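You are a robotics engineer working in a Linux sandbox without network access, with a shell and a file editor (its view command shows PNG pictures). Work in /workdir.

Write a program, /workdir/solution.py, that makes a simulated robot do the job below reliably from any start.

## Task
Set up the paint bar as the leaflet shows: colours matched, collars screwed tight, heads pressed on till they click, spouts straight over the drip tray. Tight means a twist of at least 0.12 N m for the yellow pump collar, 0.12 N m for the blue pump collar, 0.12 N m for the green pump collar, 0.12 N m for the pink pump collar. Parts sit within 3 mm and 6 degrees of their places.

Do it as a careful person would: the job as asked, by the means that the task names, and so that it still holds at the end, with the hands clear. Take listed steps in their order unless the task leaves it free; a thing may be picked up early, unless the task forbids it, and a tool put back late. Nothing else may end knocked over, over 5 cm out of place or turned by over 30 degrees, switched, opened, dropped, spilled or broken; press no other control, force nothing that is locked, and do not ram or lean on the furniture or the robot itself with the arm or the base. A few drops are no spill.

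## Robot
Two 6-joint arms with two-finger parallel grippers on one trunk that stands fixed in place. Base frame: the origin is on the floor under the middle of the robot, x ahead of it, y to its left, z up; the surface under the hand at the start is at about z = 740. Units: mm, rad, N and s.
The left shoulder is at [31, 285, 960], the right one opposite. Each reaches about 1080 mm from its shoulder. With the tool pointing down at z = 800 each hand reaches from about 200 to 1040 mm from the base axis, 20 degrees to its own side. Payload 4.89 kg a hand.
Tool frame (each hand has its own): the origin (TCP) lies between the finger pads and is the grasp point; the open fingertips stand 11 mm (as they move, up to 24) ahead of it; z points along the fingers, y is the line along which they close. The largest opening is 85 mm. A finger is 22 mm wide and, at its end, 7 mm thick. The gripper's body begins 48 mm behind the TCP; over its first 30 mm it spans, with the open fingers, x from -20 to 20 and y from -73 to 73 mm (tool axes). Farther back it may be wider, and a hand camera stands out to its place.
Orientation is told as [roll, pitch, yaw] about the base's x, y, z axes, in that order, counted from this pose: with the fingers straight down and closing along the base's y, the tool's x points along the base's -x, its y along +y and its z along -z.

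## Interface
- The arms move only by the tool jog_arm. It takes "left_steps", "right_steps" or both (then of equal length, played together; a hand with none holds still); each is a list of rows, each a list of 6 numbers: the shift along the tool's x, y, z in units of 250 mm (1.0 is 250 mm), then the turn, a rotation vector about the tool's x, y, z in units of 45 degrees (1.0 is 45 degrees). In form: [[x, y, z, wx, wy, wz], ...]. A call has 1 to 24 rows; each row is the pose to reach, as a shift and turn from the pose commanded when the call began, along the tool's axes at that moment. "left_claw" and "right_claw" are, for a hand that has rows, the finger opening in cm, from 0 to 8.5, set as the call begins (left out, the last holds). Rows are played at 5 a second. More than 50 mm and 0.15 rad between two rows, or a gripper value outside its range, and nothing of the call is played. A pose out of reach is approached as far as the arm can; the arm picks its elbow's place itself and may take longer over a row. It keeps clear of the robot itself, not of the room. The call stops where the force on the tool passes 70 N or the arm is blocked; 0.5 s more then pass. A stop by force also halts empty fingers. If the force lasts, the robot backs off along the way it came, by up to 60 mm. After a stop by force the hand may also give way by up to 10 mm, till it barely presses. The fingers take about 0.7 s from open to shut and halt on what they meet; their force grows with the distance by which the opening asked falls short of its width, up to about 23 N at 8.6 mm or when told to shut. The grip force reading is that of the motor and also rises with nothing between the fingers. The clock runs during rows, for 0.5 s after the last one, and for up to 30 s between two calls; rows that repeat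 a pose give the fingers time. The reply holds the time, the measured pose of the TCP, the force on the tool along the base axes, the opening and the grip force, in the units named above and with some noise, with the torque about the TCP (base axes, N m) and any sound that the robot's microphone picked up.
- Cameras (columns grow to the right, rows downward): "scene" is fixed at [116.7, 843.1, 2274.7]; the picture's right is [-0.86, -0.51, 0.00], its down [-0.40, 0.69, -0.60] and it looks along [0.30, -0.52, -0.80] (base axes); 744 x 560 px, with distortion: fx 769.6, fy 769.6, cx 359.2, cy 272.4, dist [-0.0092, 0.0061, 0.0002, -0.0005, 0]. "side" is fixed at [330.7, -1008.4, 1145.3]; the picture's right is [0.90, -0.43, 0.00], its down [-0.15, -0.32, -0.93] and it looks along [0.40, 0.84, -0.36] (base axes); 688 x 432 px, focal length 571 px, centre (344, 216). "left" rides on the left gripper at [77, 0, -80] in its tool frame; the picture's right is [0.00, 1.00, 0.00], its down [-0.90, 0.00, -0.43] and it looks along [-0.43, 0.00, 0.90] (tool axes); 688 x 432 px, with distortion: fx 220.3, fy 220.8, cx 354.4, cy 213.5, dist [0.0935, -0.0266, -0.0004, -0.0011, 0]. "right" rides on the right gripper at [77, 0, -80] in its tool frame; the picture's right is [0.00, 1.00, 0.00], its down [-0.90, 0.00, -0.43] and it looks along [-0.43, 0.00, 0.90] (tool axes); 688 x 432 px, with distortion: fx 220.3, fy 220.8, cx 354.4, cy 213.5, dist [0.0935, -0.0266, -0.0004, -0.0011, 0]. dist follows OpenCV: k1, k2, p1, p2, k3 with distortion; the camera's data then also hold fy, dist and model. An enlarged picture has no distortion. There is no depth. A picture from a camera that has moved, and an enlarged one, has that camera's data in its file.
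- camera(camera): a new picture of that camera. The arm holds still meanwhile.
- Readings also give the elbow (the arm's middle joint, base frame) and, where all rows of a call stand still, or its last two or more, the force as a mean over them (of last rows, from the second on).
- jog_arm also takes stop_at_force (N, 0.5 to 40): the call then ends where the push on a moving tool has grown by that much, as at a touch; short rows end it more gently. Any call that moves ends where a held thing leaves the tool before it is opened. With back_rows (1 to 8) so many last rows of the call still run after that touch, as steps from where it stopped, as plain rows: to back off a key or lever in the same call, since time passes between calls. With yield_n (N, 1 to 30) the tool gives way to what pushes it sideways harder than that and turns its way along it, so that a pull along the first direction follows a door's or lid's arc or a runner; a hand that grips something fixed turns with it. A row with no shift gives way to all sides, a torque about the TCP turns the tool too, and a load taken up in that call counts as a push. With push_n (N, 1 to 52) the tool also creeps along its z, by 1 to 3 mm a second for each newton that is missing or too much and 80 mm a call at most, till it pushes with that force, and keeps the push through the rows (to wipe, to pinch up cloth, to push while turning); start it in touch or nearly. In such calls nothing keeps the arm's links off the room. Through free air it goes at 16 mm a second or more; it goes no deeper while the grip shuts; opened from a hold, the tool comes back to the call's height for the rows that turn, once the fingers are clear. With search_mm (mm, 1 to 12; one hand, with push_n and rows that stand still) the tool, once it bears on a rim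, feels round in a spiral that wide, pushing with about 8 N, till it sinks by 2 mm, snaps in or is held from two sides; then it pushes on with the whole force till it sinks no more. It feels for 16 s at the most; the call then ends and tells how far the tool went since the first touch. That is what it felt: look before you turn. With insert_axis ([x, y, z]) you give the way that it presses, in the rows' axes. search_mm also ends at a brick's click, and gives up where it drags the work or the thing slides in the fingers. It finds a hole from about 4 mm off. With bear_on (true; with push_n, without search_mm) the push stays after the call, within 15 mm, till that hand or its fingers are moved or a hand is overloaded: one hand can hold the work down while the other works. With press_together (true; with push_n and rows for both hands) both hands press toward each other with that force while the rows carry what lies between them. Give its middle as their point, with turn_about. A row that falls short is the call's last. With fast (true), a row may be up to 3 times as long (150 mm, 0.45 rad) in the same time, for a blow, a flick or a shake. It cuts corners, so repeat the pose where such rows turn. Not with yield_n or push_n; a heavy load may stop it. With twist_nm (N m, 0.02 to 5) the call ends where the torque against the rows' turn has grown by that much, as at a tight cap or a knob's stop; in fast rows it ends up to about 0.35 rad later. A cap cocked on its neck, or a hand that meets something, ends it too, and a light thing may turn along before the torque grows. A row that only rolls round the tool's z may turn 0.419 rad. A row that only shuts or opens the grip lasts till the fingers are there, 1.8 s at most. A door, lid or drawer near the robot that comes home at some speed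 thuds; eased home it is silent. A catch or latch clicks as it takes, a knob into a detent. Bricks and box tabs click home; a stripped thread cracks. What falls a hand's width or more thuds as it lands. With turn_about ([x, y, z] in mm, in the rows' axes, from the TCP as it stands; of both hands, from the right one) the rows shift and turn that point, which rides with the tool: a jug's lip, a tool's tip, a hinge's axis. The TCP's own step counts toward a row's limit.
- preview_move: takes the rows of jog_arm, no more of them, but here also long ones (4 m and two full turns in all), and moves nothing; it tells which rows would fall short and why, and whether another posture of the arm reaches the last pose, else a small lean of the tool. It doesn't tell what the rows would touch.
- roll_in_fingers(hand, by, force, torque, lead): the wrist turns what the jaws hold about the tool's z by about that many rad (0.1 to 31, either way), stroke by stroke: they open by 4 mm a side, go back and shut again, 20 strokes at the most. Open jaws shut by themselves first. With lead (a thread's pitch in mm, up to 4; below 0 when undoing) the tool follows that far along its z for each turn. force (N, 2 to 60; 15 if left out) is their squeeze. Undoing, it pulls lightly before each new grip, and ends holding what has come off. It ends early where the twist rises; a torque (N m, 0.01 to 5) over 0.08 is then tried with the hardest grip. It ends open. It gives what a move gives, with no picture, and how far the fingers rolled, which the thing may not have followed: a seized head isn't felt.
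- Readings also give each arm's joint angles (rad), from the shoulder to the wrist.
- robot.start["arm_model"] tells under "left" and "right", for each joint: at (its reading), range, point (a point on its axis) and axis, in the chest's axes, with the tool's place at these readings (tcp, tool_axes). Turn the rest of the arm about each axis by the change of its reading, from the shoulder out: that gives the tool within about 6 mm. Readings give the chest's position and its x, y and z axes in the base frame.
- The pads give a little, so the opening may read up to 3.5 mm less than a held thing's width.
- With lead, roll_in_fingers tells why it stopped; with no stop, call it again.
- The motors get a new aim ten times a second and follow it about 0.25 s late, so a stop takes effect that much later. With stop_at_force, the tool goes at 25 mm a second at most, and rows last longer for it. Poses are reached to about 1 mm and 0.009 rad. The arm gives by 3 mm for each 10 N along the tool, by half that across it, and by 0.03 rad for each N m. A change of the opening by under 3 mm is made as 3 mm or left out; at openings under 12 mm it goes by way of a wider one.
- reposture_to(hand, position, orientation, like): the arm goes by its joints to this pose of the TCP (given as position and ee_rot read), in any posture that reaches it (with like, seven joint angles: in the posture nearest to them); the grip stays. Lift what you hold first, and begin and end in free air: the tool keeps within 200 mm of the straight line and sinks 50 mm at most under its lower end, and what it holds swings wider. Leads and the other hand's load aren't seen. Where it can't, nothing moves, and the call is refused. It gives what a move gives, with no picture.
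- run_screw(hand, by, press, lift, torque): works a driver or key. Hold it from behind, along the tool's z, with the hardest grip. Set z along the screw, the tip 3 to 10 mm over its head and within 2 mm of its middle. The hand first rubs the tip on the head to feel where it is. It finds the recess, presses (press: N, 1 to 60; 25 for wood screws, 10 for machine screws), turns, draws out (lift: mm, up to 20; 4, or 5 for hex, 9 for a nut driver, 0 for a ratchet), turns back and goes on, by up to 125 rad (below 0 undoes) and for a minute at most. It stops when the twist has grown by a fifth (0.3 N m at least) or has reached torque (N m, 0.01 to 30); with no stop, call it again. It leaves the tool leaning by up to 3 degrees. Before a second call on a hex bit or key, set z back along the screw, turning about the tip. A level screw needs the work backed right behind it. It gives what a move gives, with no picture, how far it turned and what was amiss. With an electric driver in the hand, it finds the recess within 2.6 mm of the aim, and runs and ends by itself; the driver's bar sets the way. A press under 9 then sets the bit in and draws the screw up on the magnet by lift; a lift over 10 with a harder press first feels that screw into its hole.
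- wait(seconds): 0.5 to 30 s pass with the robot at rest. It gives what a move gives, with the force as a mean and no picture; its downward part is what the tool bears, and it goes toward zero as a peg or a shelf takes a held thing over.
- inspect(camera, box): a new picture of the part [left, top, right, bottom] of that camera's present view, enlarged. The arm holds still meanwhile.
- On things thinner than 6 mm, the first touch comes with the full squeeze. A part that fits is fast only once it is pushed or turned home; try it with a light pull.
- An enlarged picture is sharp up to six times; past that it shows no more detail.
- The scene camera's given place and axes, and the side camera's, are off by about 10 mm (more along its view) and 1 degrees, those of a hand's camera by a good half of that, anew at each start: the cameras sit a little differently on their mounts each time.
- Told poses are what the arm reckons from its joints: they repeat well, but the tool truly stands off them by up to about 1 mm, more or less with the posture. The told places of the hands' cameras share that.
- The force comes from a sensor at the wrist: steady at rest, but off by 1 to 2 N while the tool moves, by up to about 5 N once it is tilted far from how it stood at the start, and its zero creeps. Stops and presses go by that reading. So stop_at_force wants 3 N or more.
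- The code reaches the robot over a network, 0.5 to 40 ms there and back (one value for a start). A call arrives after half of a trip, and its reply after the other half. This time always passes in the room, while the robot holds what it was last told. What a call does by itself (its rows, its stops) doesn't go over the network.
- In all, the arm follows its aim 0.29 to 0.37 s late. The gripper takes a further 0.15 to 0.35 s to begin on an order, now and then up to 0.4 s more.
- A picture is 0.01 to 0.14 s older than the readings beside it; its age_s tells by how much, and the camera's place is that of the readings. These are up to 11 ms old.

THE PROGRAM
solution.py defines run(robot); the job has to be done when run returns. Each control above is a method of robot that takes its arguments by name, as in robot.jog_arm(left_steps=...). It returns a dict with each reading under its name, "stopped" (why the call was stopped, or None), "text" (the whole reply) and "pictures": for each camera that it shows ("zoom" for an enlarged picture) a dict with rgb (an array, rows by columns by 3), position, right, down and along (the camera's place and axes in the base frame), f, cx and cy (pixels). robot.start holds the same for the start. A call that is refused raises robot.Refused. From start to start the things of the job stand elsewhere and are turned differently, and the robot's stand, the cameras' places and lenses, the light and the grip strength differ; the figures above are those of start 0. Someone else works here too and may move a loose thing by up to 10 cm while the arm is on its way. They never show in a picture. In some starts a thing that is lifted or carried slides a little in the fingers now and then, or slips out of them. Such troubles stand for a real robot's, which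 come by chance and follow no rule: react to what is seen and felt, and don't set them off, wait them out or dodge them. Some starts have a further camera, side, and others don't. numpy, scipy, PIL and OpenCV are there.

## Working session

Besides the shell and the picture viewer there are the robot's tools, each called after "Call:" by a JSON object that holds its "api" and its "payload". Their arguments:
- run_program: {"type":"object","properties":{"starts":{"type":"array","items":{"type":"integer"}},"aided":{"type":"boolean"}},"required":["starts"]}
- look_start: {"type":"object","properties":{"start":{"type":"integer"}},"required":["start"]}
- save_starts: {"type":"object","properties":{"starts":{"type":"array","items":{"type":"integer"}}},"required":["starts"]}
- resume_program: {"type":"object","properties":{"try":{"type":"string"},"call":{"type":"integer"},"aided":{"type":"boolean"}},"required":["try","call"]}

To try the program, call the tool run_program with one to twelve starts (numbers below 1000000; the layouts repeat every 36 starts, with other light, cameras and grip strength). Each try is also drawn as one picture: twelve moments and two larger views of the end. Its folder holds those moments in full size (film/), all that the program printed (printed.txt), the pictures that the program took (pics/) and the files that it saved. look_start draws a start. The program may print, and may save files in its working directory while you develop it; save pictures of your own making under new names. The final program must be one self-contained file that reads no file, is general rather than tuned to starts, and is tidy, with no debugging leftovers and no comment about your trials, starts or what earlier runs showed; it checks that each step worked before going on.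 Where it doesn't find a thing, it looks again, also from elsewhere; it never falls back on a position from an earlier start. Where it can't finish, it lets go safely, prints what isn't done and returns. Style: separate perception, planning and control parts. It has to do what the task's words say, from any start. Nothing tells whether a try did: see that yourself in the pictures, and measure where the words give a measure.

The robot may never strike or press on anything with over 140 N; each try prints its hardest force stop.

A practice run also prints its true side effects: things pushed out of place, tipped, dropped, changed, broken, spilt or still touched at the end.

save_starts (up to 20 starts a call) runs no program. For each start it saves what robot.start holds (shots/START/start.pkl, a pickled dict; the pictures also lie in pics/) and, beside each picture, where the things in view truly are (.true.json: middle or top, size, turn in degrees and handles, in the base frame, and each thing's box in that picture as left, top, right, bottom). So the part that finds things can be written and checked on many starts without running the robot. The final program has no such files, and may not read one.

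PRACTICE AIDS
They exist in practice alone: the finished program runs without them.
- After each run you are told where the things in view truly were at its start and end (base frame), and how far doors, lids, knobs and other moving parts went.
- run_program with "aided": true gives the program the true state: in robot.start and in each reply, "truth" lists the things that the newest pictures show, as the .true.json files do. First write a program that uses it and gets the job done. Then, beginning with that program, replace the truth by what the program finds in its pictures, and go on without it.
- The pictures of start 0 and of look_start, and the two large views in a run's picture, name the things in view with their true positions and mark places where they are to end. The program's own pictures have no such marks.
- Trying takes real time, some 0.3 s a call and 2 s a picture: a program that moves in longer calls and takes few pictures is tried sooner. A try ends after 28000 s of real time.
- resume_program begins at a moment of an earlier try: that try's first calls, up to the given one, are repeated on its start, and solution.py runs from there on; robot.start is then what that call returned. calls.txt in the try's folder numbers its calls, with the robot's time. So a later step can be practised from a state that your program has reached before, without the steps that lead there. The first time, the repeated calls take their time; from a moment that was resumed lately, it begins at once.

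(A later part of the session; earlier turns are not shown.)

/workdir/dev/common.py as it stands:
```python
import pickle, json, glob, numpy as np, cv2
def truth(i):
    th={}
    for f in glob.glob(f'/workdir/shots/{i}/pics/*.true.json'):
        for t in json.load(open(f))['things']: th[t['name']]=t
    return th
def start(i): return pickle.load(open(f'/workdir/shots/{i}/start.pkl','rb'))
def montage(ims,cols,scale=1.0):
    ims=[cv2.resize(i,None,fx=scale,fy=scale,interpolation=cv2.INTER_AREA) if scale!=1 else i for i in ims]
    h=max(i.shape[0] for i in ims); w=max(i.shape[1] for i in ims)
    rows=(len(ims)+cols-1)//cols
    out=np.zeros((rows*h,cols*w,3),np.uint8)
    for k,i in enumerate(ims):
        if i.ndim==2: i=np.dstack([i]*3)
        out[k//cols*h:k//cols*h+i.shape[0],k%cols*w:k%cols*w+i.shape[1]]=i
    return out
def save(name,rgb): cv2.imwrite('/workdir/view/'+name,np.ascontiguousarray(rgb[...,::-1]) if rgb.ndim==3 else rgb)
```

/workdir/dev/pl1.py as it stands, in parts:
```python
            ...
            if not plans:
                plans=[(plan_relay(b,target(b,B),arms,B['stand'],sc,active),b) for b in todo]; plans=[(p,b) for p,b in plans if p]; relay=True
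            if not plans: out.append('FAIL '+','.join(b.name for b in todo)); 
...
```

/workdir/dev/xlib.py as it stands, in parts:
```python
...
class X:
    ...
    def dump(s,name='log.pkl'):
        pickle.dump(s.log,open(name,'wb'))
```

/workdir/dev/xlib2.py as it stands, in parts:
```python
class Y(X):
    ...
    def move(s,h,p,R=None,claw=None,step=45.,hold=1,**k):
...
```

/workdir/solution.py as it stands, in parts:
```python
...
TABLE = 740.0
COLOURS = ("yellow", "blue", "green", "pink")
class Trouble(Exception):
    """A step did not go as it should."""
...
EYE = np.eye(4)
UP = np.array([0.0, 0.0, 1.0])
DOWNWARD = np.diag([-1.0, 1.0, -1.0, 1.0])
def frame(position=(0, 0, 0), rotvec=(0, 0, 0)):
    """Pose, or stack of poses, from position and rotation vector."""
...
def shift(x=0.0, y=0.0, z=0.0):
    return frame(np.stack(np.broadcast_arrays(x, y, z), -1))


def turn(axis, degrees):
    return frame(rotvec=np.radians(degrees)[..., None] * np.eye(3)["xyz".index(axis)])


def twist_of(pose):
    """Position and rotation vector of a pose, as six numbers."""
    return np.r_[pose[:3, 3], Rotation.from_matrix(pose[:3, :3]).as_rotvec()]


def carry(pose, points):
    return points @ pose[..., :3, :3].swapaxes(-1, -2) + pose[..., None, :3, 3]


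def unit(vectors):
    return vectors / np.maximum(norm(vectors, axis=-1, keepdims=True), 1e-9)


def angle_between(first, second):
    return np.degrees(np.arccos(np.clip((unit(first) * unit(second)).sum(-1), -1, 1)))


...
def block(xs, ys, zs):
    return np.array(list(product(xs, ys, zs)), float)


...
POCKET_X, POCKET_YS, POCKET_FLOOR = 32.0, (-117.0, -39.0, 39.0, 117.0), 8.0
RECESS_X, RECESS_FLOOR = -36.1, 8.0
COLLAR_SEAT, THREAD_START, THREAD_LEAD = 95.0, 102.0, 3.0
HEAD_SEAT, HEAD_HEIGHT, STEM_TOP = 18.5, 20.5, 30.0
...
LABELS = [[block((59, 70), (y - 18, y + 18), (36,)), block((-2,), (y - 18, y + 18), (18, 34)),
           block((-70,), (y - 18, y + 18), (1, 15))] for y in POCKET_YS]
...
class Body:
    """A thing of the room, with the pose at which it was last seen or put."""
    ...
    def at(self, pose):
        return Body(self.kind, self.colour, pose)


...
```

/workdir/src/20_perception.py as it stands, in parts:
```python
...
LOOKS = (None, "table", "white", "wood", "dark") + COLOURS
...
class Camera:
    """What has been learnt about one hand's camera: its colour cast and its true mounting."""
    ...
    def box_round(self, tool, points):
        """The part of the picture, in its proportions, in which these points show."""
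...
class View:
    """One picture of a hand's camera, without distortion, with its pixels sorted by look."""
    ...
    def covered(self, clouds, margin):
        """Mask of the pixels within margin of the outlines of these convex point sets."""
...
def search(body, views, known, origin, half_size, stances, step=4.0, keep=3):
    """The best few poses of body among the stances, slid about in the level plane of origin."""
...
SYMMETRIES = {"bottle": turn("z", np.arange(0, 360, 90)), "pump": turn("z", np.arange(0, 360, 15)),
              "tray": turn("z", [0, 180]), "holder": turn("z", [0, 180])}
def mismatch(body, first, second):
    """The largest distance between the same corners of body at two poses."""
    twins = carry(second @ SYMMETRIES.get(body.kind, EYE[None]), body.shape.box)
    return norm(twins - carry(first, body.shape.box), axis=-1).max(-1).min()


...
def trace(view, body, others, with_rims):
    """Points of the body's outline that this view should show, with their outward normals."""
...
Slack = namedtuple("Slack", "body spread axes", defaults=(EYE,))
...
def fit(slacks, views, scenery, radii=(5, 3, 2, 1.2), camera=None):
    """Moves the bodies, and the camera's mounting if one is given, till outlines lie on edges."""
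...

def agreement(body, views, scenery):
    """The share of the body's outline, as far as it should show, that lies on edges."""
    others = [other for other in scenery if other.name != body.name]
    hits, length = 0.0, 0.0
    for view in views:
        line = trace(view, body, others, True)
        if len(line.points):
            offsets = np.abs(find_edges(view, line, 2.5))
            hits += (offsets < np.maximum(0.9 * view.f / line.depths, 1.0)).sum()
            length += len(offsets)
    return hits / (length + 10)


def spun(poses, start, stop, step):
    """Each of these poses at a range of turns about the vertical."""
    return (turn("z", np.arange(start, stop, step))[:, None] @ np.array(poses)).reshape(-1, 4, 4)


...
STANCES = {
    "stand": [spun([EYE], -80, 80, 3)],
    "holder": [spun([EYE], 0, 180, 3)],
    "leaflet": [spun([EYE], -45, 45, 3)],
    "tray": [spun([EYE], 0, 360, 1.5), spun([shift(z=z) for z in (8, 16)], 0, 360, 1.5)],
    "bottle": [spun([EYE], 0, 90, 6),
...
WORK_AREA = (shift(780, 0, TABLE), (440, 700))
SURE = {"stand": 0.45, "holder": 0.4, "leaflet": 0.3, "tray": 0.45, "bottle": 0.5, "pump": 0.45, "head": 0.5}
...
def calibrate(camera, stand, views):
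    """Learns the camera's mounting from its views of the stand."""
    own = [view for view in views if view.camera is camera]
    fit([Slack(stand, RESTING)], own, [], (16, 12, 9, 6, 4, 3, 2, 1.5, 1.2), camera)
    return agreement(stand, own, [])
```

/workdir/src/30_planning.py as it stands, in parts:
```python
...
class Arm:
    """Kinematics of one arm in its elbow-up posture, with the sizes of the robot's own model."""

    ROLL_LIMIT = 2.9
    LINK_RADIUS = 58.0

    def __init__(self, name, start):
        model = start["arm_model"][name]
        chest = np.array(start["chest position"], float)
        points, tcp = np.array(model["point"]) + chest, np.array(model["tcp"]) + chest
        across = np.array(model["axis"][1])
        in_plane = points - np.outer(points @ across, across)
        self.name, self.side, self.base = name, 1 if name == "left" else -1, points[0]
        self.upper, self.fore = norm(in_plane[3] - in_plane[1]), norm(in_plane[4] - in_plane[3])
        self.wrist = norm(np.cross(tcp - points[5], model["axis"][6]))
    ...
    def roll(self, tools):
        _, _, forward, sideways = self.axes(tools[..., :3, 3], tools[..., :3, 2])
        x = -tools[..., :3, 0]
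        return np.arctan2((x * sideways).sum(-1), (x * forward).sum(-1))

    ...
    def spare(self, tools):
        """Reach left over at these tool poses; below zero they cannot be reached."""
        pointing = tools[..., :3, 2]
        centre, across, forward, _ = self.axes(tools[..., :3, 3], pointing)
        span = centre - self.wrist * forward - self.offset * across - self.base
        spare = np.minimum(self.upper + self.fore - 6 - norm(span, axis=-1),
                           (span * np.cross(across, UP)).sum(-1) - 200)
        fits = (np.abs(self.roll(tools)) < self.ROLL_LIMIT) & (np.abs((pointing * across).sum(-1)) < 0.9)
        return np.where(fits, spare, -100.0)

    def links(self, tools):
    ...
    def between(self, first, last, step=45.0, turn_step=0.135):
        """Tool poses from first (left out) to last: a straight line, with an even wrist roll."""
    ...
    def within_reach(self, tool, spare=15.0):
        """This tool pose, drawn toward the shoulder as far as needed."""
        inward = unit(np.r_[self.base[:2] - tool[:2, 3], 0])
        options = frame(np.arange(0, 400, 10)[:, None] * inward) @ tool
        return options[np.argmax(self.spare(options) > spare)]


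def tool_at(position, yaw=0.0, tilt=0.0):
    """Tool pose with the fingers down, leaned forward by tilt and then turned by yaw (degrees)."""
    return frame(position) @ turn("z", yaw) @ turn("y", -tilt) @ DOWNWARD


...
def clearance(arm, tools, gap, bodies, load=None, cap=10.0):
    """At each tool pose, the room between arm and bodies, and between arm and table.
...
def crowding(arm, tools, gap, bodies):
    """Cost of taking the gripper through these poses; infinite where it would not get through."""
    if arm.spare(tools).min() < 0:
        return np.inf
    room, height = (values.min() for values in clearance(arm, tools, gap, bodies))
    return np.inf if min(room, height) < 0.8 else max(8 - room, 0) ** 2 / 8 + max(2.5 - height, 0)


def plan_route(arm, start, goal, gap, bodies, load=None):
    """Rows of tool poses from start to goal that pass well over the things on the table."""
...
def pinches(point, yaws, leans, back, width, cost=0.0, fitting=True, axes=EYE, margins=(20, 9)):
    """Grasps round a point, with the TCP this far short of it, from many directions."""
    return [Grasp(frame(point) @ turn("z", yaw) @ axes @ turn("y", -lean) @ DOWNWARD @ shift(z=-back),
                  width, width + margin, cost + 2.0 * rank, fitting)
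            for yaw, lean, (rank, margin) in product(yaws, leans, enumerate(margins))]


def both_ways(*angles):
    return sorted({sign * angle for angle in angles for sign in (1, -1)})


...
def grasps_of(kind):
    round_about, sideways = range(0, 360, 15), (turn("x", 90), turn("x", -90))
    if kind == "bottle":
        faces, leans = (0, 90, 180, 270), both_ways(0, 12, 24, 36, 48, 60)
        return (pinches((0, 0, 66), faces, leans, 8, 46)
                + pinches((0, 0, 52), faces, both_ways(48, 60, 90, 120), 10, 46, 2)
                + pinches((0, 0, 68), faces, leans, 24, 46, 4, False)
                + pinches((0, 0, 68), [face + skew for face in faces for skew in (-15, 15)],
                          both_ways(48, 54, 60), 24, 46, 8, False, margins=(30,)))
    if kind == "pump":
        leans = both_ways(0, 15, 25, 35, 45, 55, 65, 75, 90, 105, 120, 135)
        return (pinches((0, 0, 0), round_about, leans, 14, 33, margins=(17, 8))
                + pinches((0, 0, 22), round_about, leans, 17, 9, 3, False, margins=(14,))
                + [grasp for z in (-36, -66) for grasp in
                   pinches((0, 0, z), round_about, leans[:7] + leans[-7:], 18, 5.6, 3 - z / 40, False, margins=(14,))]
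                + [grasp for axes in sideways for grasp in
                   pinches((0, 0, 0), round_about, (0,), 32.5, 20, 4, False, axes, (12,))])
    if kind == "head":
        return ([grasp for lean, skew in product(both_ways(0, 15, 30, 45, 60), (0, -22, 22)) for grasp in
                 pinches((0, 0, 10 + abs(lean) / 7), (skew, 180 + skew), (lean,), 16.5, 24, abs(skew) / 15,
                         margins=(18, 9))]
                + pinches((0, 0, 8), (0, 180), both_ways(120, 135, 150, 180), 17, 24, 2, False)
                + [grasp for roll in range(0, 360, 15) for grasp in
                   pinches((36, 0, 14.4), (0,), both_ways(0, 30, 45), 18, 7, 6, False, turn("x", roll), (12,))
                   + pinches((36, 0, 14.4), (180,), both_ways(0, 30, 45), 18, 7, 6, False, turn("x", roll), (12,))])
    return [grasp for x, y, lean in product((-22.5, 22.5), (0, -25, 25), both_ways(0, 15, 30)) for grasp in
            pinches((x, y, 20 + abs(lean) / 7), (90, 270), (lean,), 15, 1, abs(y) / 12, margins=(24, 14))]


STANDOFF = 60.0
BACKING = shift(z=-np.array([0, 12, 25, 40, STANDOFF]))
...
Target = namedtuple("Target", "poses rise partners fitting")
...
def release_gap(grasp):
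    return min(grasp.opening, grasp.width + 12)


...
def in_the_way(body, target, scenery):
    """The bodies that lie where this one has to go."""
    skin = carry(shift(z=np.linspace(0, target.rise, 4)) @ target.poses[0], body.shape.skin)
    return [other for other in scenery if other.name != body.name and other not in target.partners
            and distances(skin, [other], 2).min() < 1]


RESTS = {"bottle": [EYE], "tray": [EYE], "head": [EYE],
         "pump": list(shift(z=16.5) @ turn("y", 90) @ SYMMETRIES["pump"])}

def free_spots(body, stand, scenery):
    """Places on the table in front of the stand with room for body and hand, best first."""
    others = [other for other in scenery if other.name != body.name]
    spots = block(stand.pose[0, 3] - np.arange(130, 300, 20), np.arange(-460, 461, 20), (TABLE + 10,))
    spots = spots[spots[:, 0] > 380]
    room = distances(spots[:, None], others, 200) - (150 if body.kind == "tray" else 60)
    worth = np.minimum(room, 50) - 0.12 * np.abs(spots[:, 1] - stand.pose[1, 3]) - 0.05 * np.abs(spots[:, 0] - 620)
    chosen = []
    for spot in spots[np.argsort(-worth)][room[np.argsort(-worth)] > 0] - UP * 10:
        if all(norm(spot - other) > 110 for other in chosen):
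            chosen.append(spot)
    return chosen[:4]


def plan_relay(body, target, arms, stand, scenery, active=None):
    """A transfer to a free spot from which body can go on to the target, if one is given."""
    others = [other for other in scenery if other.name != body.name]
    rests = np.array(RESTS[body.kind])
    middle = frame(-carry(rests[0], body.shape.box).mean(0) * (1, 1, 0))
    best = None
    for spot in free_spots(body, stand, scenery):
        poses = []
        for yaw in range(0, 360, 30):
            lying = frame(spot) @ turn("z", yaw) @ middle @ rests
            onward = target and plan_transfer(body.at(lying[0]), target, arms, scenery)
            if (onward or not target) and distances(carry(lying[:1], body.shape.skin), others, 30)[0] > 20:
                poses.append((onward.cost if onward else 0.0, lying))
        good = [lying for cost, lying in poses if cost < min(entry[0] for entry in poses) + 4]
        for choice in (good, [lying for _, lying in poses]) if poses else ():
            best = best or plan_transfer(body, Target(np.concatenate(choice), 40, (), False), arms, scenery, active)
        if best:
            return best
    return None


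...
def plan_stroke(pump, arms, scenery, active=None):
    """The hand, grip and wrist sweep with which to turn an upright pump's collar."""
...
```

```bash
cd /workdir/src && python - <<'EOF'
s=open('30_planning.py').read()
s=s.replace('''                + pinches((0, 0, 68), [face + skew for face in faces for skew in (-15, 15)],
                          both_ways(48, 54, 60), 24, 46, 8, False, margins=(30,)))''','''                + pinches((0, 0, 97.5), round_about, both_ways(44, 52), 18, 24, 8, False, margins=(18,)))''')
s=s.replace('''        fits = (np.abs(self.roll(tools)) < self.ROLL_LIMIT) & (np.abs((pointing * across).sum(-1)) < 0.9)
''','''        fits = (np.abs(self.roll(tools)) < self.ROLL_LIMIT) & (np.abs((pointing * across).sum(-1)) < 0.9)
        fits &= np.minimum(self.side * centre[..., 1], self.side * tools[..., 1, 3]) > -self.OVERLAP
''')
s=s.replace('''    LINK_RADIUS = 58.0
''','''    LINK_RADIUS = 58.0
    OVERLAP = 270.0
''')
s+='''

def parking(arm):
    """Where a hand waits while the other works; it sees its half of the table from there."""
    return tool_at((470, arm.side * 490, TABLE + 350), 0, 10)


def survey_poses(arm, stand):
    """Tool poses that show the stand from several sides, and this arm's half of the table."""
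    x, y, s = stand.pose[0, 3], stand.pose[1, 3], arm.side
    return [arm.within_reach(tool_at((ahead, aside, TABLE + height), yaw, tilt))
            for ahead, aside, height, yaw, tilt in (
                (x - 60, s * 430, 250, 0, 16), (x + 130, s * 470, 260, -s * 120, -8),
                (x + 10, y + s * 60, 280, -s * 90, 0), (x - 110, y + s * 40, 300, 0, 0),
                (x + 70, y + s * 230, 270, s * 70, 0))]


def poses_round(arm, point):
    """Tool poses from which the hand's camera looks at a point from different sides."""
    return [arm.within_reach(tool_at(point, yaw, tilt) @ shift(-30, 0, -240))
            for yaw, tilt in ((0, 15), (-arm.side * 80, 15), (arm.side * 80, 15), (0, 40), (-arm.side * 140, 10))]
'''
open('30_planning.py','w').write(s)
s=open('20_perception.py').read()
s=s.replace('''def agreement(body, views, scenery):
    """The share of the body's outline, as far as it should show, that lies on edges."""''','''def agreement(body, views, scenery):
    """The share of the body's outline, as far as it should show, that lies on edges."""''')
s+='''

def levelled(pose):
    """The same pose of a round thing, rolled about its axis till its y axis is level."""
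    axis = pose[:3, 2]
    if abs(axis[2]) > 0.99:
        return pose
    across, level = unit(np.cross(UP, axis)), pose.copy()
    level[:3, :3] = np.c_[np.cross(across, axis), across, axis]
    return level


FINE = (5, 3, 1.6, 0.9, 0.6)
SEATED = (2, 2, 0.6, 0.006, 0.006, 0.04)
IN_HAND = (4, 0.8, 4, 0.015, 0.12, 0.015)


class Scene:
    """Everything that is known about the things on the table."""

    def __init__(self):
        self.stand, self.tray, self.room = Body("stand"), Body("tray"), Body("room")
        self.leaflet, self.holder = Body("leaflet"), Body("holder")
        self.bottles, self.pumps, self.heads = (
            {colour: Body(kind, colour) for colour in COLOURS} for kind in ("bottle", "pump", "head"))
        self.parts = [*self.bottles.values(), *self.pumps.values(), *self.heads.values(), self.tray]
        self.pockets = {}
        self.seated = []

    @property
    def known(self):
        bodies = [self.stand, self.room, self.leaflet, self.holder] + self.parts
        return [body for body in bodies if body.pose is not None]

    def others(self, body):
        return [other for other in self.known if other is not body]

    def put(self, body, pose):
        """Notes a new pose; what is seated in the stand goes with it."""
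        if body is self.stand and body.pose is not None:
            for part in self.seated:
                part.pose = pose @ inv(body.pose) @ part.pose
        body.pose = levelled(pose) if body.kind == "pump" else pose

    def read_labels(self, views):
        """Gives each colour the pocket whose label shows it."""
        votes = np.zeros((len(LABELS), len(COLOURS)))
        for view, (k, patches) in product(views, enumerate(LABELS)):
            shown = view.looks[view.covered([carry(self.stand.pose, patches[0])], 0)]
            votes[k] += [(shown == LOOKS.index(colour)).sum() / (len(shown) + 10) for colour in COLOURS]
        self.pockets = {COLOURS[c]: k for k, c in zip(*linear_sum_assignment(-votes))}

    def locate(self, body, views, within=None):
        """Searches for body, everywhere or within a distance of where it was; tells if it is found."""
        area = (shift(*body.pose[:2, 3], TABLE), (within, within)) if within else WORK_AREA
        pose, score = find(body, views, self.known, *area)
        if score >= SURE[body.kind]:
            self.put(body, pose)
        return score >= SURE[body.kind]

    def confirm(self, body, view, spread=None):
        """Refines the pose of body from one view; tells whether it is still about there."""
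        trial = body.at(body.pose)
        usual = (5, 5, 1, 0.1, 0.1, 0.1) if body.kind == "pump" else (8, 8, 0.5, 0.004, 0.004, 0.15)
        fit([Slack(trial, spread or usual)], [view], self.known, FINE)
        there = agreement(trial, [view], self.known) >= SURE[body.kind] - 0.1
        if there:
            self.put(body, trial.pose)
        return there

    def follow_moves(self, view):
        """Finds loose things again that this view should show and does not; tells if any has moved."""
        moved = False
        for body in [self.stand, self.holder] + self.parts:
            if body.pose is None or body in self.seated:
                continue
            line = trace(view, body, self.others(body), False)
            if (line.depths < 400).sum() > 25 and agreement(body, [view], self.known) < 0.25:
                before = body.pose
                if self.confirm(body, view) or self.locate(body, [view], 140):
                    moved |= mismatch(body, before, body.pose) > 6
        return moved

    def in_hand(self, body, view, held):
        """The pose of a held body in the tool frame, given where it was; None if it is not seen."""
        def refined(pose):
            trial = body.at(pose)
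            spread = np.multiply(IN_HAND, (1, 1, 1, 8, 1, 1) if body.kind == "tray" else 1)
            fit([Slack(trial, spread, view.tool)], [view], self.known, FINE)
            return agreement(trial, [view], self.known), trial.pose

        tries = [refined(view.tool @ held)]
        if tries[0][0] < SURE[body.kind] + 0.1:
            pads = turn("x", 90)
            stances = spun([inv(pads) @ held], -60, 61, 3)
            tries += map(refined, search(body, [view], self.others(body), view.tool @ pads, (70, 70), stances, 2))
        score, pose = max(tries, key=lambda entry: entry[0])
        return inv(view.tool) @ pose if score >= SURE[body.kind] - 0.1 else None

    def base_of(self, part):
        """The body that this part is fitted to."""
        return {"pump": self.bottles, "head": self.pumps}.get(part.kind, {}).get(part.colour, self.stand)

    def places(self, part):
        """The poses, all alike, at which a part belongs."""
        base = self.base_of(part).pose
        if part.kind == "bottle":
            seat = base @ shift(POCKET_X, POCKET_YS[self.pockets[part.colour]], POCKET_FLOOR)
        elif part.kind == "tray":
            seat = base @ shift(RECESS_X, 0, RECESS_FLOOR)
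        else:
            seat = frame(carry(base, UP * (COLLAR_SEAT if part.kind == "pump" else HEAD_SEAT))[0])
            seat[:3, :3] = (self.stand.pose @ turn("z", 180))[:3, :3]
        return seat @ SYMMETRIES.get(part.kind, EYE[None])

    def nearest_place(self, part):
        places = self.places(part)
        return places[np.argmax((places[:, :3, :3] * part.pose[:3, :3]).sum((1, 2)))]

    def misplacement(self, part):
        """How far a part is from its place, in mm and in degrees."""
        error = twist_of(inv(self.nearest_place(part)) @ part.pose)
        return norm(error[:3]), np.degrees(norm(error[3:5] if part.kind == "pump" else error[3:]))
'''
open('20_perception.py','w').write(s)
EOF
cat > 40_control.py <<'EOF'


# ======================================================================================
# Control: one hand's moves, grip, senses and camera
# ======================================================================================

ROW_UNITS = np.repeat([250.0, np.pi / 4], 3)
ROWS_PER_CALL = 20


class Hand:
    """Plays tool poses as rows, and keeps the pose last commanded and the last readings."""

    def __init__(self, robot, name):
        self.robot, self.name, self.reply = robot, name, robot.start
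        self.arm = Arm(name, robot.start)
        self.camera = Camera(robot.start["pictures"][name])
        self.aim = self.tool
        self.sounds = ""

    def reading(self, key):
        return np.array(self.reply[f"{self.name}_{key}"], float)

    @property
    def tool(self):
        turned = Rotation.from_euler("xyz", self.reading("ee_rot"))
        return frame(self.reading("position"), turned.as_rotvec()) @ DOWNWARD

    @property
    def gap(self):
        return float(np.clip(self.reading("finger_gap"), 0, 85))

    def send(self, rows, gap=None, **guards):
        """One call of rows in mm and rad; tells whether it ran to its end."""
        if gap is not None:
            guards[f"{self.name}_claw"] = float(np.clip(gap, 0, 85)) / 10
        try:
            self.reply = self.robot.jog_arm(**{f"{self.name}_steps": (rows / ROW_UNITS).tolist()}, **guards)
        except self.robot.Refused as refusal:
            raise Trouble(f"a move was refused: {refusal}") from refusal
        self.sounds += "".join(line for line in self.reply["text"].splitlines() if line.startswith("heard"))
        self.aim = self.aim @ frame(rows[-1, :3], rows[-1, 3:])
        astray = twist_of(inv(self.aim) @ self.tool)
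        if self.reply["stopped"] or "push_n" in guards or norm(astray[:3]) > 8 or norm(astray[3:]) > 0.05:
            self.aim = self.tool
        return not self.reply["stopped"]

    def play(self, tools, gap=None, **guards):
        """Goes through the tool poses; tells whether nothing stopped the hand."""
        for first in range(0, len(tools), ROWS_PER_CALL):
            rows = np.array([twist_of(inv(self.aim) @ tool) for tool in tools[first:first + ROWS_PER_CALL]])
            if not self.send(rows, gap, **guards):
                return False
            if "push_n" not in guards and norm(self.tool[:3, 3] - tools[first + len(rows) - 1][:3, 3]) > 8:
                raise Trouble(f"the {self.name} hand fell short")
        return True

    def go(self, tool, step=25.0, **guards):
        """A short straight move."""
        way = twist_of(inv(self.aim) @ tool)
        count = int(max(norm(way[:3]) / step, norm(way[3:]) / 0.1)) + 1
        shares = np.arange(1, count + 1)[:, None] / count
        return self.play(self.aim @ frame(way[:3] * shares, way[3:] * shares), **guards)

    def settle(self, tool, point):
        """Goes to a tool pose and works off what is left of the error at this point of the tool."""
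        self.go(tool @ inv(self.tool) @ self.aim)
        for _ in range(3):
            error = (carry(tool, point) - carry(self.tool, point))[0]
            if norm(error[:2]) < 0.2:
                break
            self.go(frame(error) @ self.aim)

    def lower(self, distance, force, step=4.0):
        """Goes straight down; tells whether something stopped the hand with this force."""
        return not self.go(shift(z=-distance) @ self.aim, step, stop_at_force=force)

    def feel_in(self, force, radius):
        """Feels round for the way down while bearing on a rim."""
        self.send(np.zeros((3, 6)), push_n=force, search_mm=radius, insert_axis=(-self.aim[2, :3]).tolist())

    def sweep(self, centre, degrees, step, lead=0.0, **guards):
        """Turns about the vertical through centre, rising by lead for each anticlockwise turn."""
        angles = np.linspace(0, degrees, min(int(abs(degrees) / step) + 2, 25))[1:]
        tools = frame(centre) @ shift(z=lead * angles / 360) @ turn("z", angles) @ frame(-centre) @ self.aim
        return self.send(np.c_[(inv(self.aim) @ tools)[:, :3, 3], np.outer(np.radians(angles), self.aim[2, :3])],
                         **guards)

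    def twist_about(self, centre):
        """The torque on the tool about the vertical through centre, in N m."""
        lever = (self.tool[:3, 3] - centre) / 1000
        return self.reading("ft_torque")[2] + np.cross(lever, self.reading("ft_force"))[2]

    def grip(self, gap):
        self.send(np.zeros((1, 6)), gap)
        for _ in range(2):
            if gap > 0 and abs(self.gap - gap) > 3.5:
                self.send(np.zeros((2, 6)))

    def holds(self, grasp):
        return grasp.width - 4.5 < self.gap < grasp.width + 3

    def look(self, points=None):
        """A new view: the whole picture, or the part with these points enlarged."""
        if points is None:
            picture = self.robot.camera(camera=self.name)["pictures"][self.name]
        else:
            box = self.camera.box_round(self.tool, points)
            picture = self.robot.inspect(camera=self.name, box=box)["pictures"]["zoom"]
        return View(self.camera, picture, self.tool, self.gap)

    def first_view(self):
        return View(self.camera, self.robot.start["pictures"][self.name], self.tool, self.gap)
EOF
cat > 50_job.py <<'EOF'


# ======================================================================================
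# The job
# ======================================================================================

# For each kind of part: how far above its place it first meets what takes it, and the room
# above that from which the hand has its first look.
MEETING = {"bottle": 36 - POCKET_FLOOR, "tray": 16 - RECESS_FLOOR, "pump": 109 - COLLAR_SEAT,
           "head": STEM_TOP - HEAD_SEAT}
OVERVIEW = {"bottle": 30, "tray": 30, "pump": 86, "head": 30}
TIGHT = 0.17
ATTEMPTS = 6


class Moved(Trouble):
    """Things are not where the plan had them; nothing has gone wrong."""


class Job:
    def __init__(self, robot):
        self.hands = [Hand(robot, name) for name in ("left", "right")]
        self.arms = [hand.arm for hand in self.hands]
        self.scene = Scene()
        self.hand = None
        self.load = None
        self.missing = set()
        self.tight = set()

    # ---- getting about -----------------------------------------------------------------

    @property
    def active(self):
        return self.hand and self.hand.arm

    def use(self, arm):
        """Makes this arm the working one, with the other parked."""
        if self.active not in (None, arm):
            self.park()
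        self.hand = self.hands[self.arms.index(arm)]
        return self.hand

    def park(self):
        self.travel(parking(self.hand.arm), 85)
        self.hand = None

    def travel(self, tool, gap=None):
        """Takes the working hand, with what it holds, over the things to a tool pose."""
        hand, (body, _, held) = self.hand, self.load or (None, None, None)
        route = plan_route(hand.arm, hand.aim, tool, max(gap or 0, hand.gap), self.scene.others(body),
                           body and (body.shape, held))
        arrived = hand.play(route, gap)
        if body:
            body.pose = hand.tool @ held
        if not arrived:
            raise Trouble(f"the {hand.name} hand was stopped on its way: {hand.reply['stopped']}")

    def back_off(self, distance=STANDOFF):
        """Draws the open hand away from what it stands at."""
        hand, shares = self.hand, np.linspace(0.1, 1, 5)[:, None]
        back = -hand.aim[:3, 2]
        ways = [frame(shares * distance * way) @ hand.aim for way in (back, unit(back + UP), UP)]
        rooms = [clearance(hand.arm, way, hand.gap, self.scene.known, cap=4)[0].min()
                 + min(hand.arm.spare(way).min(), 0) for way in ways]
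        hand.go(ways[int(np.argmax(np.round(rooms)))][-1])

    # ---- finding things ----------------------------------------------------------------

    def views_from(self, arm, tools):
        """Yields a view from each of these tool poses that the hand can get to."""
        self.use(arm)
        for tool in tools:
            if arm.spare(tool) > 0 and min(map(min, clearance(arm, tool[None], 85, self.scene.known, cap=30))) > 25:
                self.travel(tool, 85)
                yield self.hand.look()

    def survey(self):
        """Finds the stand, learns both cameras' mountings on it, and finds everything else."""
        scene, views = self.scene, [hand.first_view() for hand in self.hands]
        for hand in self.hands:
            hand.play(hand.arm.between(hand.aim, parking(hand.arm)))
            views.append(hand.look())
        middle = [tool_at((x, 0, TABLE + 360), 0, 12) for x in (500, 620, 400)]
        more = self.views_from(self.arms[0], middle)
        while not (poses := search(scene.stand, views, [], shift(760, 0, TABLE), (320, 320), STANCES["stand"][0])):
            views.append(next(more, None))
            if views[-1] is None:
                raise Trouble("the stand is not to be seen")
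        scene.stand.pose = poses[0]
        scene.room.pose = frame(poses[0][:3, 3])
        for hand in reversed(self.hands):
            views += self.views_from(hand.arm, survey_poses(hand.arm, scene.stand))
            if calibrate(hand.camera, scene.stand, views) < SURE["stand"]:
                raise Trouble(f"the {hand.name} camera's views of the stand do not agree")
        scene.read_labels(views)
        for body in [scene.leaflet, scene.holder] + scene.parts:
            if not scene.locate(body, views) and body in scene.parts:
                self.missing.add(body)

    def look_for(self, body):
        """Looks for a body: first round where it was, then all over the table."""
        scene, views = self.scene, []
        last = scene.holder.pose if body.pose is None else body.pose
        rounds = [(arm, survey_poses(arm, scene.stand) + [parking(arm)]) for arm in self.arms]
        if last is not None:
            arm = max(self.arms, key=lambda arm: arm.side * last[1, 3] + 150 * (arm is self.active))
            rounds = [(arm, poses_round(arm, np.r_[last[:2, 3], TABLE]))] + rounds[::arm.side]
        for arm, tools in rounds:
            for view in self.views_from(arm, tools):
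                views.append(view)
                scene.follow_moves(view)
                if len(views) > 1 and scene.locate(body, views):
                    self.missing.discard(body)
                    return
        raise Trouble(f"the {body.name} is not to be seen")

    # ---- picking up and putting down ---------------------------------------------------

    def pick(self, body, plan):
        scene, grasp, hand = self.scene, plan.grasp, self.use(plan.arm)
        self.travel(body.pose @ grasp.tool @ BACKING[-1], grasp.opening)
        view, planned = hand.look(), body.pose
        if not (scene.confirm(body, view) or scene.locate(body, [view], 140)):
            self.missing.add(body)
            raise Moved(f"the {body.name} is gone")
        if scene.follow_moves(view) or mismatch(body, planned, body.pose) > 7:
            raise Moved(f"something has moved at the {body.name}")
        tool = body.pose @ grasp.tool
        hand.go(tool @ shift(z=-45))
        if not hand.go(tool, 5, stop_at_force=6) and norm(hand.tool[:3, 3] - tool[:3, 3]) > 3:
            raise Trouble(f"the fingers met something at the {body.name}")
        hand.grip(0)
        if not hand.holds(grasp):
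            raise Trouble(f"the fingers missed the {body.name}")
        self.load = (body, grasp, inv(grasp.tool))
        for step in plan.exit:
            if not hand.go(step @ tool, 15):
                raise Trouble(f"the {body.name} did not come along")

    def let_go(self):
        body, grasp, held = self.load
        self.scene.put(body, self.hand.tool @ held)
        self.load = None
        self.hand.grip(release_gap(grasp))
        self.back_off()

    def check_load(self, points):
        """Looks at the held body and notes how it sits in the fingers; gives the view."""
        body, grasp, held = self.load
        if not self.hand.holds(grasp):
            raise Trouble(f"the {body.name} has slipped out")
        view = self.hand.look(np.r_[carry(self.hand.tool @ held, body.shape.box), points])
        held = self.scene.in_hand(body, view, held)
        if held is None:
            raise Trouble(f"the {body.name} is not to be seen in the hand")
        self.load, body.pose = (body, grasp, held), view.tool @ held
        return view

    def lay_down(self, pose):
        """Puts the held body down on the table at this pose."""
        body, _, held = self.load
        self.travel(shift(z=40) @ pose @ inv(held))
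        self.check_load(carry(pose, body.shape.box))
        tool = shift(z=12) @ pose @ inv(self.load[2])
        if self.hand.arm.spare(tool) > 0 and angle_between(tool[:3, 2], -UP) < 62:
            self.hand.go(tool)
        self.hand.lower(55, 3.5)
        self.let_go()

    def relay(self, body, plan):
        """Carries a body to a spot where it is easier to take."""
        self.pick(body, plan)
        self.lay_down(plan.goal)

    def recover(self, body):
        """After trouble: empties the hand safely, draws it back and marks the body as unplaced."""
        hand = self.hand
        if self.load and hand.holds(self.load[1]) and self.load[1].width > 4:
            try:
                hand.go(hand.arm.within_reach(shift(z=MEETING[body.kind] + OVERVIEW[body.kind]) @ hand.aim, 2))
                self.lay_down(plan_laying(hand, self.load, self.scene.stand, self.scene.known))
            except Trouble as trouble:
                print(trouble)
        if self.load and hand.holds(self.load[1]):
            hand.lower(max((carry(hand.tool @ self.load[2], body.shape.box)[:, 2] - TABLE).min(), 0) + 10, 3.5)
            self.let_go()
        elif hand:
            if self.load:
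                body.pose = hand.tool @ self.load[2]
            self.load = None
            hand.grip(max(hand.gap + 12, 25))
            self.back_off()
        if body not in self.scene.seated:
            self.missing.add(body)

    # ---- fitting parts -----------------------------------------------------------------

    def target(self, part):
        scene = self.scene
        partners = (scene.stand, scene.base_of(part))
        return Target(scene.places(part), MEETING[part.kind] + OVERVIEW[part.kind], partners, True)

    def line_up(self, part, height):
        """Looks at the held part and its place, and holds it this high straight above."""
        scene, base = self.scene, self.scene.base_of(part)
        size = {"bottle": (62, 62), "tray": (50, 170)}.get(part.kind, (32, 32))
        place = scene.nearest_place(part)
        view = self.check_load(carry(place, block(*[(-half, half) for half in size], (-12, 28))))
        if not scene.confirm(base, view, None if base is scene.stand else SEATED):
            view = self.hand.look()
            if not (scene.confirm(scene.stand, view) or scene.locate(scene.stand, [view], 140)):
                raise Trouble("the stand is not where it was")
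            if not scene.confirm(base, view, None if base is scene.stand else SEATED):
                raise Trouble(f"the {base.name} is not where it was")
        held = self.load[2]
        tool = shift(z=height) @ scene.nearest_place(part) @ inv(held)
        if norm(tool[:2, 3] - self.hand.tool[:2, 3]) > 25:
            self.travel(shift(z=self.target(part).rise - height) @ tool)
            return self.line_up(part, height)
        if self.hand.arm.spare(tool) < 0 or angle_between(tool[:3, 2], -UP) > 66:
            raise Trouble(f"the {part.name} has turned too far in the fingers")
        drop = self.hand.tool[2, 3] - tool[2, 3]
        if drop > 8:
            self.hand.go(shift(z=drop) @ tool @ inv(self.hand.tool) @ self.hand.aim)
            if self.hand.lower(drop - 3, 6, 5):
                raise Trouble(f"the {part.name} met something on its way down")
        self.hand.settle(tool, held[:3, 3])
        part.pose = self.hand.tool @ held
        return None

    def height_of(self, part):
        """How far the held part is above its place."""
        return (self.hand.tool @ self.load[2])[2, 3] - self.scene.nearest_place(part)[2, 3]

    def insert(self, part, depth):
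        """Lowers the held part till it is at least this deep in what takes it."""
        hand, meeting = self.hand, MEETING[part.kind]
        self.line_up(part, meeting + 4)
        for attempt in range(3):
            self.line_up(part, meeting + 3)
            hand.lower(meeting + 6, 4.5, 3)
            if attempt and self.height_of(part) > meeting - 2:
                hand.feel_in(9, 3)
            if meeting - 2 >= self.height_of(part) > meeting - depth:
                hand.lower(self.height_of(part) + 4, 9, 3)
            if not hand.holds(self.load[1]):
                raise Trouble(f"the {part.name} has slipped out")
            if self.height_of(part) <= meeting - depth:
                return
            hand.go(shift(z=meeting + 4 - self.height_of(part)) @ hand.aim)
        raise Trouble(f"the {part.name} does not go in")

    def seat(self, part, plan):
        """Carries a part to its place and leaves it there."""
        scene = self.scene
        self.pick(part, plan)
        self.travel(shift(z=self.target(part).rise) @ plan.goal @ plan.grasp.tool)
        self.insert(part, {"bottle": 24, "tray": 5, "pump": 4, "head": 2.3}[part.kind])
        if part.kind == "head":
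            self.hand.sounds = ""
            self.hand.lower(self.height_of(part) + 7, 17, 1.5)
        self.let_go()
        view = self.hand.look()
        scene.confirm(scene.stand, view)
        if not scene.confirm(part, view, (2, 2, 3, 0.04, 0.04, 0.1)):
            raise Trouble(f"the {part.name} is not to be seen at its place")
        distance, angle = scene.misplacement(part)
        if (distance > 16 or angle > 25) if part.kind in ("pump", "head") else (distance > 2.5 or angle > 4):
            raise Trouble(f"the {part.name} does not sit right")
        scene.seated.append(part)

    def screw(self, pump):
        """Runs a pump's collar down its bottle's thread and tightens it."""
        scene, bottle = self.scene, self.scene.base_of(pump)
        stroke = plan_stroke(pump, self.arms, scene.known, self.active)
        if stroke is None:
            raise Trouble(f"no hand can turn the {pump.name}")
        hand, upright = self.use(stroke.arm), stroke.grip[2, 2] < -0.999
        gripping = turn("z", stroke.start) @ stroke.grip
        self.travel(hand.arm.within_reach(frame(pump.pose[:3, 3]) @ gripping @ shift(z=-45), 1), 48)
        view = hand.look(carry(scene.nearest_place(pump), block((-45, 45), (-45, 45), (-40, 40))))
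        if not (scene.confirm(bottle, view, SEATED) and scene.confirm(pump, view, (2, 2, 3, 0.05, 0.05, 0.05))):
            raise Trouble(f"the {pump.name} is not where it was")
        seat = scene.nearest_place(pump)[:3, 3]
        height, step = pump.pose[2, 3] - seat[2], 15 if upright else 8
        push = {"push_n": 4} if upright else {"push_n": 4, "insert_axis": (-gripping[2, :3]).tolist()}
        hand.go(frame(seat + UP * (height + 22)) @ gripping)
        for _ in range(int(1500 / stroke.span) + 3):
            tool = frame(seat + UP * height) @ gripping
            if not hand.go(tool @ inv(hand.tool) @ hand.aim, 5, stop_at_force=8):
                raise Trouble(f"the fingers met something at the {pump.name}")
            hand.settle(tool, inv(gripping)[:3, 3])
            slack = hand.twist_about(seat)
            hand.grip(0)
            if not 28 < hand.gap < 37:
                raise Trouble(f"the fingers missed the {pump.name}")
            hand.send(np.zeros((3, 6)), **push)
            free = hand.sweep(seat, 25 - stroke.span, step, THREAD_LEAD, twist_nm=0.09, **push)
            if not free or hand.twist_about(seat) - slack > 0.1:
                hand.sweep(seat, -25, 2.5, twist_nm=0.2)
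            twist = hand.twist_about(seat) - slack
            turned = twist_of(gripping @ inv(hand.tool))[5]
            height = (hand.tool @ inv(gripping @ inv(turn("z", stroke.start)) @ turn("z", stroke.start)))[2, 3] - seat[2]
            pump.pose = frame(seat + UP * height)
            hand.grip(43)
            if twist > TIGHT:
                self.back_off()
                if height > 2.5:
                    raise Trouble(f"the {pump.name} is stuck above its seat")
                self.tight.add(pump)
                return
            hand.sweep(seat, (np.degrees(turned) + 10) % 360 - 10, 23 if upright else 8)
        raise Trouble(f"the {pump.name} does not get tight")

    def finish(self, part):
        if part.kind == "pump":
            self.screw(part)

    def done(self, part):
        return part in self.scene.seated and (part.kind != "pump" or part in self.tight)

    def next_step(self, parts):
        """The part that is easiest to go on with, and a function that does its next step."""
        scene = self.scene
        for part in parts:
            if part in scene.seated:
                return part, lambda: self.finish(part)
        present = [part for part in parts if part not in self.missing]
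        for part in parts:
            if part in self.missing:
                return part, lambda: self.look_for(part)
        for planner, action in ((plan_transfer, self.seat), (plan_relay, self.relay)):
            plans = [(planner(part, self.target(part), self.arms, scene.known, self.active), part)
                     for part in present if not in_the_way(part, self.target(part), scene.known)]
            plans = [entry for entry in plans if entry[0]]
            if plans:
                plan, part = min(plans, key=lambda entry: entry[0].cost)
                return part, lambda: action(part, plan)
        return None, None

    def do_all(self, parts):
        """Works at these parts till each is done or has failed too often."""
        failures = dict.fromkeys(parts, 0.0)
        while True:
            left = [part for part in parts if not self.done(part) and failures[part] < ATTEMPTS
                    and (self.scene.base_of(part) is self.scene.stand or self.done(self.scene.base_of(part)))]
            part, step = self.next_step(left) if left else (None, None)
            if part is None:
                return
            failures[part] += 0.3
            try:
                step()
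            except Moved as news:
                print(news)
            except Trouble as trouble:
                print(trouble)
                failures[part] += 1
                self.recover(part)

    def run(self):
        scene = self.scene
        self.survey()
        for parts in (scene.bottles.values(), scene.pumps.values(), [scene.tray], scene.heads.values()):
            self.do_all(list(parts))
        if self.hand:
            self.park()


def run(robot):
    job = Job(robot)
    try:
        job.run()
    except Trouble as trouble:
        print(trouble)
    undone = [part.name for part in job.scene.parts if not job.done(part)]
    print("Not done: " + ", ".join(undone) if undone else "The paint bar is set up.")
EOF
python - <<'EOF'
s=open('/workdir/src/50_job.py').read()
s=s.replace('''height = (hand.tool @ inv(gripping @ inv(turn("z", stroke.start)) @ turn("z", stroke.start)))[2, 3] - seat[2]''','''height = (hand.tool @ inv(gripping))[2, 3] - seat[2]''')
s=s.replace('plan_laying(hand, self.load, self.scene.stand, self.scene.known)','plan_laying(hand.arm, *self.load, self.scene.known)')
open('/workdir/src/50_job.py','w').write(s)
s=open('/workdir/src/30_planning.py').read()
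s=s.replace('''def free_spots(body, stand, scenery):
    """Places on the table in front of the stand with room for body and hand, best first."""
    others = [other for other in scenery if other.name != body.name]
''','''def free_spots(body, scenery):
    """Places on the table in front of the stand with room for body and hand, best first."""
    others = [other for other in scenery if other.name != body.name]
    stand = next(other for other in scenery if other.kind == "stand")
''')
s=s.replace('def plan_relay(body, target, arms, stand, scenery, active=None):','def plan_relay(body, target, arms, scenery, active=None):')
a=s.index('    rests = np.array(RESTS[body.kind])'); b=s.index('            onward = target and')
s=s[:a]+'''    best = None
    for spot in free_spots(body, scenery):
        poses = []
        for lying in rests_at(body, spot):
'''+s[b:]
s=s.replace('''def plan_relay(''','''def rests_at(body, spot):
    """For each of twelve headings, the like poses in which body lies with its middle on the spot."""
    rests = np.array(RESTS[body.kind])
    middle = frame(-carry(rests[0], body.shape.box).mean(0) * (1, 1, 0))
    return frame(spot) @ turn("z", np.arange(0, 360, 30))[:, None] @ middle @ rests


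def plan_laying(arm, body, grasp, held, scenery):
    """A pose on the table at which the hand can put down what it holds."""
    others = [other for other in scenery if other.name != body.name]
    for spot in free_spots(body, scenery):
        poses = rests_at(body, spot).reshape(-1, 4, 4)
        tools = poses @ inv(held)
        leans = angle_between(tools[:, :3, 2], -UP)
        for k in np.argsort(leans + 3 * np.abs(arm.roll(tools)))[:40]:
            way = np.r_[shift(z=[3, 40]) @ tools[k], shift(z=3) @ tools[k] @ BACKING]
            if leans[k] < 62 and crowding(arm, way, release_gap(grasp), others) < 3:
                return poses[k]
    raise Trouble(f"no free spot for the {body.name}")


def plan_relay(''')
open('/workdir/src/30_planning.py','w').write(s)
EOF
cd ../dev && sed -i "s/arms,B\['stand'\],sc/arms,sc/" pl1.py && cat > hook.py <<'EOF'


# ---------------- DEV HOOK ----------------
import pickle as _pk, time as _tm, traceback as _tb, functools as _ft, builtins as _bi
np.set_printoptions(precision=1,suppress=True,linewidth=200)
_F=open('trace.txt','w'); _LOG=[]; _S={'t':0,'n':0,'truth':{},'job':None,'depth':0,'t0':_tm.time()}
def _w(*a): _bi.print(f"{_S['t']:6.1f} #{_S['n']:3d}"+' '*_S['depth'],*a,file=_F,flush=True)
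def print(*a): _bi.print(f"[{_S['t']:.0f}s #{_S['n']}]",*a); _w('PRINT',*a)
def _fmt(a):
    if isinstance(a,Body): return a.name
    if isinstance(a,Transfer):
        return f"<{a.arm.name} w{a.grasp.width:.0f}/{a.grasp.opening:.0f} c{a.cost:.1f} place-lean {angle_between((a.goal@a.grasp.tool)[:3,2],-UP):.0f} exit {a.exit[-1][:3,3]} goal {a.goal[:3,3]}>"
    if isinstance(a,np.ndarray) and a.shape==(4,4): t=twist_of(a); return f"{t[:3]}/{np.degrees(t[3:])}"
    if isinstance(a,(float,np.floating)): return f'{a:.2f}'
    if isinstance(a,(int,bool,np.bool_,type(None),str)): return str(a)
    return '.'
def _true(b):
    for n,t in _S['truth'].items():
        if (b.colour or '') in n and {'pump':'collar','stand':'bar stand'}.get(b.kind,b.kind) in n:
            c=carry(b.pose,np.array({'bottle':(0,0,49.5),'pump':(0,0,-25),'head':(23.5,0,10.2),'tray':(0,0,10),'stand':(0,0,18),'holder':(0,0,40)}.get(b.kind,(0,0,132))))[0]
            return f"est-true {c-t['centre']} true {t['centre']} yaw {t['yaw']} tilt {t['tilt']}"
    return ''
class _Proxy:
    def __init__(s,r): s._r=r; s.start=r.start; s.Refused=r.Refused; _S['truth'].update({t['name']:t for t in r.start.get('truth') or []})
    def __getattr__(s,name):
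        def call(**k):
            r=getattr(s._r,name)(**k); _S['n']+=1; _S['t']=r.get('time',_S['t'])
            _S['truth'].update({t['name']:t for t in r.get('truth') or []})
            if name=='jog_arm':
                h='left' if 'left_steps' in k else 'right'; rows=np.array(k[h+'_steps'])
                ex=[l for l in r['text'].split('\n') if not l.startswith(('left','right','chest','time'))]
                _w(' >',h[0],len(rows),{a:b for a,b in k.items() if 'steps' not in a and 'axis' not in a} or '',r[h+'_position'],np.degrees(r[h+'_ee_rot']),'F',r[h+'_ft_force'],'Tz',r[h+'_ft_torque'][2],'gap',r[h+'_finger_gap'],' | '.join(ex)[:150])
            return r
        return call
def _wrap(cls,name,after=None,quiet=False):
    f=getattr(cls,name)
    @_ft.wraps(f)
    def g(self,*a,**k):
        if not quiet: _w(name,*map(_fmt,a))
        _S['depth']+=1
        try: r=f(self,*a,**k)
        finally: _S['depth']-=1
        if after: after(self,r,*a)
        return r
    setattr(cls,name,g)
for _n in ('survey','look_for','pick','let_go','lay_down','relay','recover','line_up','insert','seat','screw','park','press','straighten','inspect','nudge'):
    if hasattr(Job,_n): _wrap(Job,_n)
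_ag=agreement
def agreement(b,v,s): _S['q']=_ag(b,v,s); return _S['q']
_fd=find
def find(*a): r=_fd(*a); _S['q']=r[1]; return r
def _after(tag):
    return lambda s,r,b,*a:_w(tag,b.name,r,f"q={_S.get('q',0):.2f}",*((_fmt(b.pose),_true(b)) if b.pose is not None else ()))
_wrap(Scene,'locate',_after('locate'),True); _wrap(Scene,'confirm',_after('confirm'),True)
_wrap(Scene,'in_hand',lambda s,r,b,v,held:_w('in_hand',b.name,f"q={_S['q']:.2f}",*((_fmt(r@inv(held)),'d',r[:3,3]-held[:3,3],_true(b.at(v.tool@r))) if r is not None else ('LOST',))),True)
_wrap(Scene,'misplacement',lambda s,r,b:_w('misplacement',b.name,np.array(r)),True)
_vi=View.__init__
def _view_init(self,camera,picture,tool,gap):
    _vi(self,camera,picture,tool,gap); j=_S['job']
    pic=dict(picture); pic['rgb']=cv2.imencode('.png',pic['rgb'])[1]
    _LOG.append(dict(n=_S['n'],hand='left' if j.hands[0].camera is camera else 'right',pic=pic,tool=tool,gap=gap,correction=camera.correction,gains=camera.gains,
        poses={b.name:b.pose for b in j.scene.known},truth=list(_S['truth'].values()),load=j.load and (j.load[0].name,j.load[2])))
    _w('view',len(_LOG)-1,'zoom %.1f'%self.zoom)
View.__init__=_view_init
_ji=Job.__init__
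def _job_init(self,robot): _ji(self,robot); _S['job']=self
Job.__init__=_job_init
_run=run
def run(robot):
    try: _run(_Proxy(robot))
    except Exception: _bi.print(_tb.format_exc()[-900:]); _w(_tb.format_exc())
    finally:
        _pk.dump(_LOG,open('log.pkl','wb')); _bi.print('wall',round(_tm.time()-_S['t0']),'cpu',round(_tm.process_time()),'views',len(_LOG))
EOF
cat > build.sh <<'EOF'
#!/bin/bash
cd /workdir; cat src/[0-9]*.py > /tmp/sol.py
for x in "$@"; do cat dev/$x.py >> /tmp/sol.py; done
python -m py_compile /tmp/sol.py && cp /tmp/sol.py solution.py && wc -l solution.py; python -m pyflakes /tmp/sol.py 2>/dev/null
EOF
chmod +x build.sh; ./build.sh hook; python - <<'EOF'
exec(open('/workdir/dev/lib.py').read())
for i in range(36):
    s=start(i); V=[]
    for h in('left','right'):
        T=frame(s[h+'_position'])@DOWNWARD; V.append(View(Camera(s['pictures'][h]),s['pictures'][h],T,85))
    p=search(Body('stand'),V,[],shift(760,0,TABLE),(320,320),STANCES['stand'][0])
    t=truth(i).get('paint bar stand')
    print(i,(p[0][:2,3]-(t['centre'][:2] if t else 0)).round(),round(np.degrees(twist_of(p[0])[5])),end=' | ')
EOF
```

```text
1717 solution.py
0 [ 3. -4.] 1 | 1 [ 1. -2.] 1 | 2 [ 5. -4.] 1 | 3 [7. 4.] 1 | 4 [ 3. -4.] -2 | 5 [ 13. -10.] 1 | 6 [1. 2.] 1 | 7 [3. 0.] 1 | 8 [3. 2.] -2 | 9 [ 5. -2.] 1 | 10 [5. 0.] -2 | 11 [ 1. -8.] 1 | 12 [9. 2.] 1 | 13 [ 7. -8.] -2 | 14 [ 1. -6.] 1 | 15 [11.  4.] 1 | 16 [ 3. -2.] -2 | 17 [ 5. 10.] 1 | 18 [3. 4.] 1 | 19 [ 3. -2.] 1 | 20 [5. 2.] -2 | 21 [5. 8.] 1 | 22 [  3. -12.] 1 | 23 [ 3. -2.] 1 | 24 [ 1. -8.] -2 | 25 [-1. -2.] 4 | 26 [3. 2.] 1 | 27 [  7. -10.] -2 | 28 [ 1. -4.] -2 | 29 [7. 2.] 1 | 30 [  7. -10.] -2 | 31 [864. -44.] 1 | 32 [3. 0.] 1 | 33 [868. -48.] -5 | 34 [5. 0.] 1 | 35 [13. -2.] -2 | 
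```

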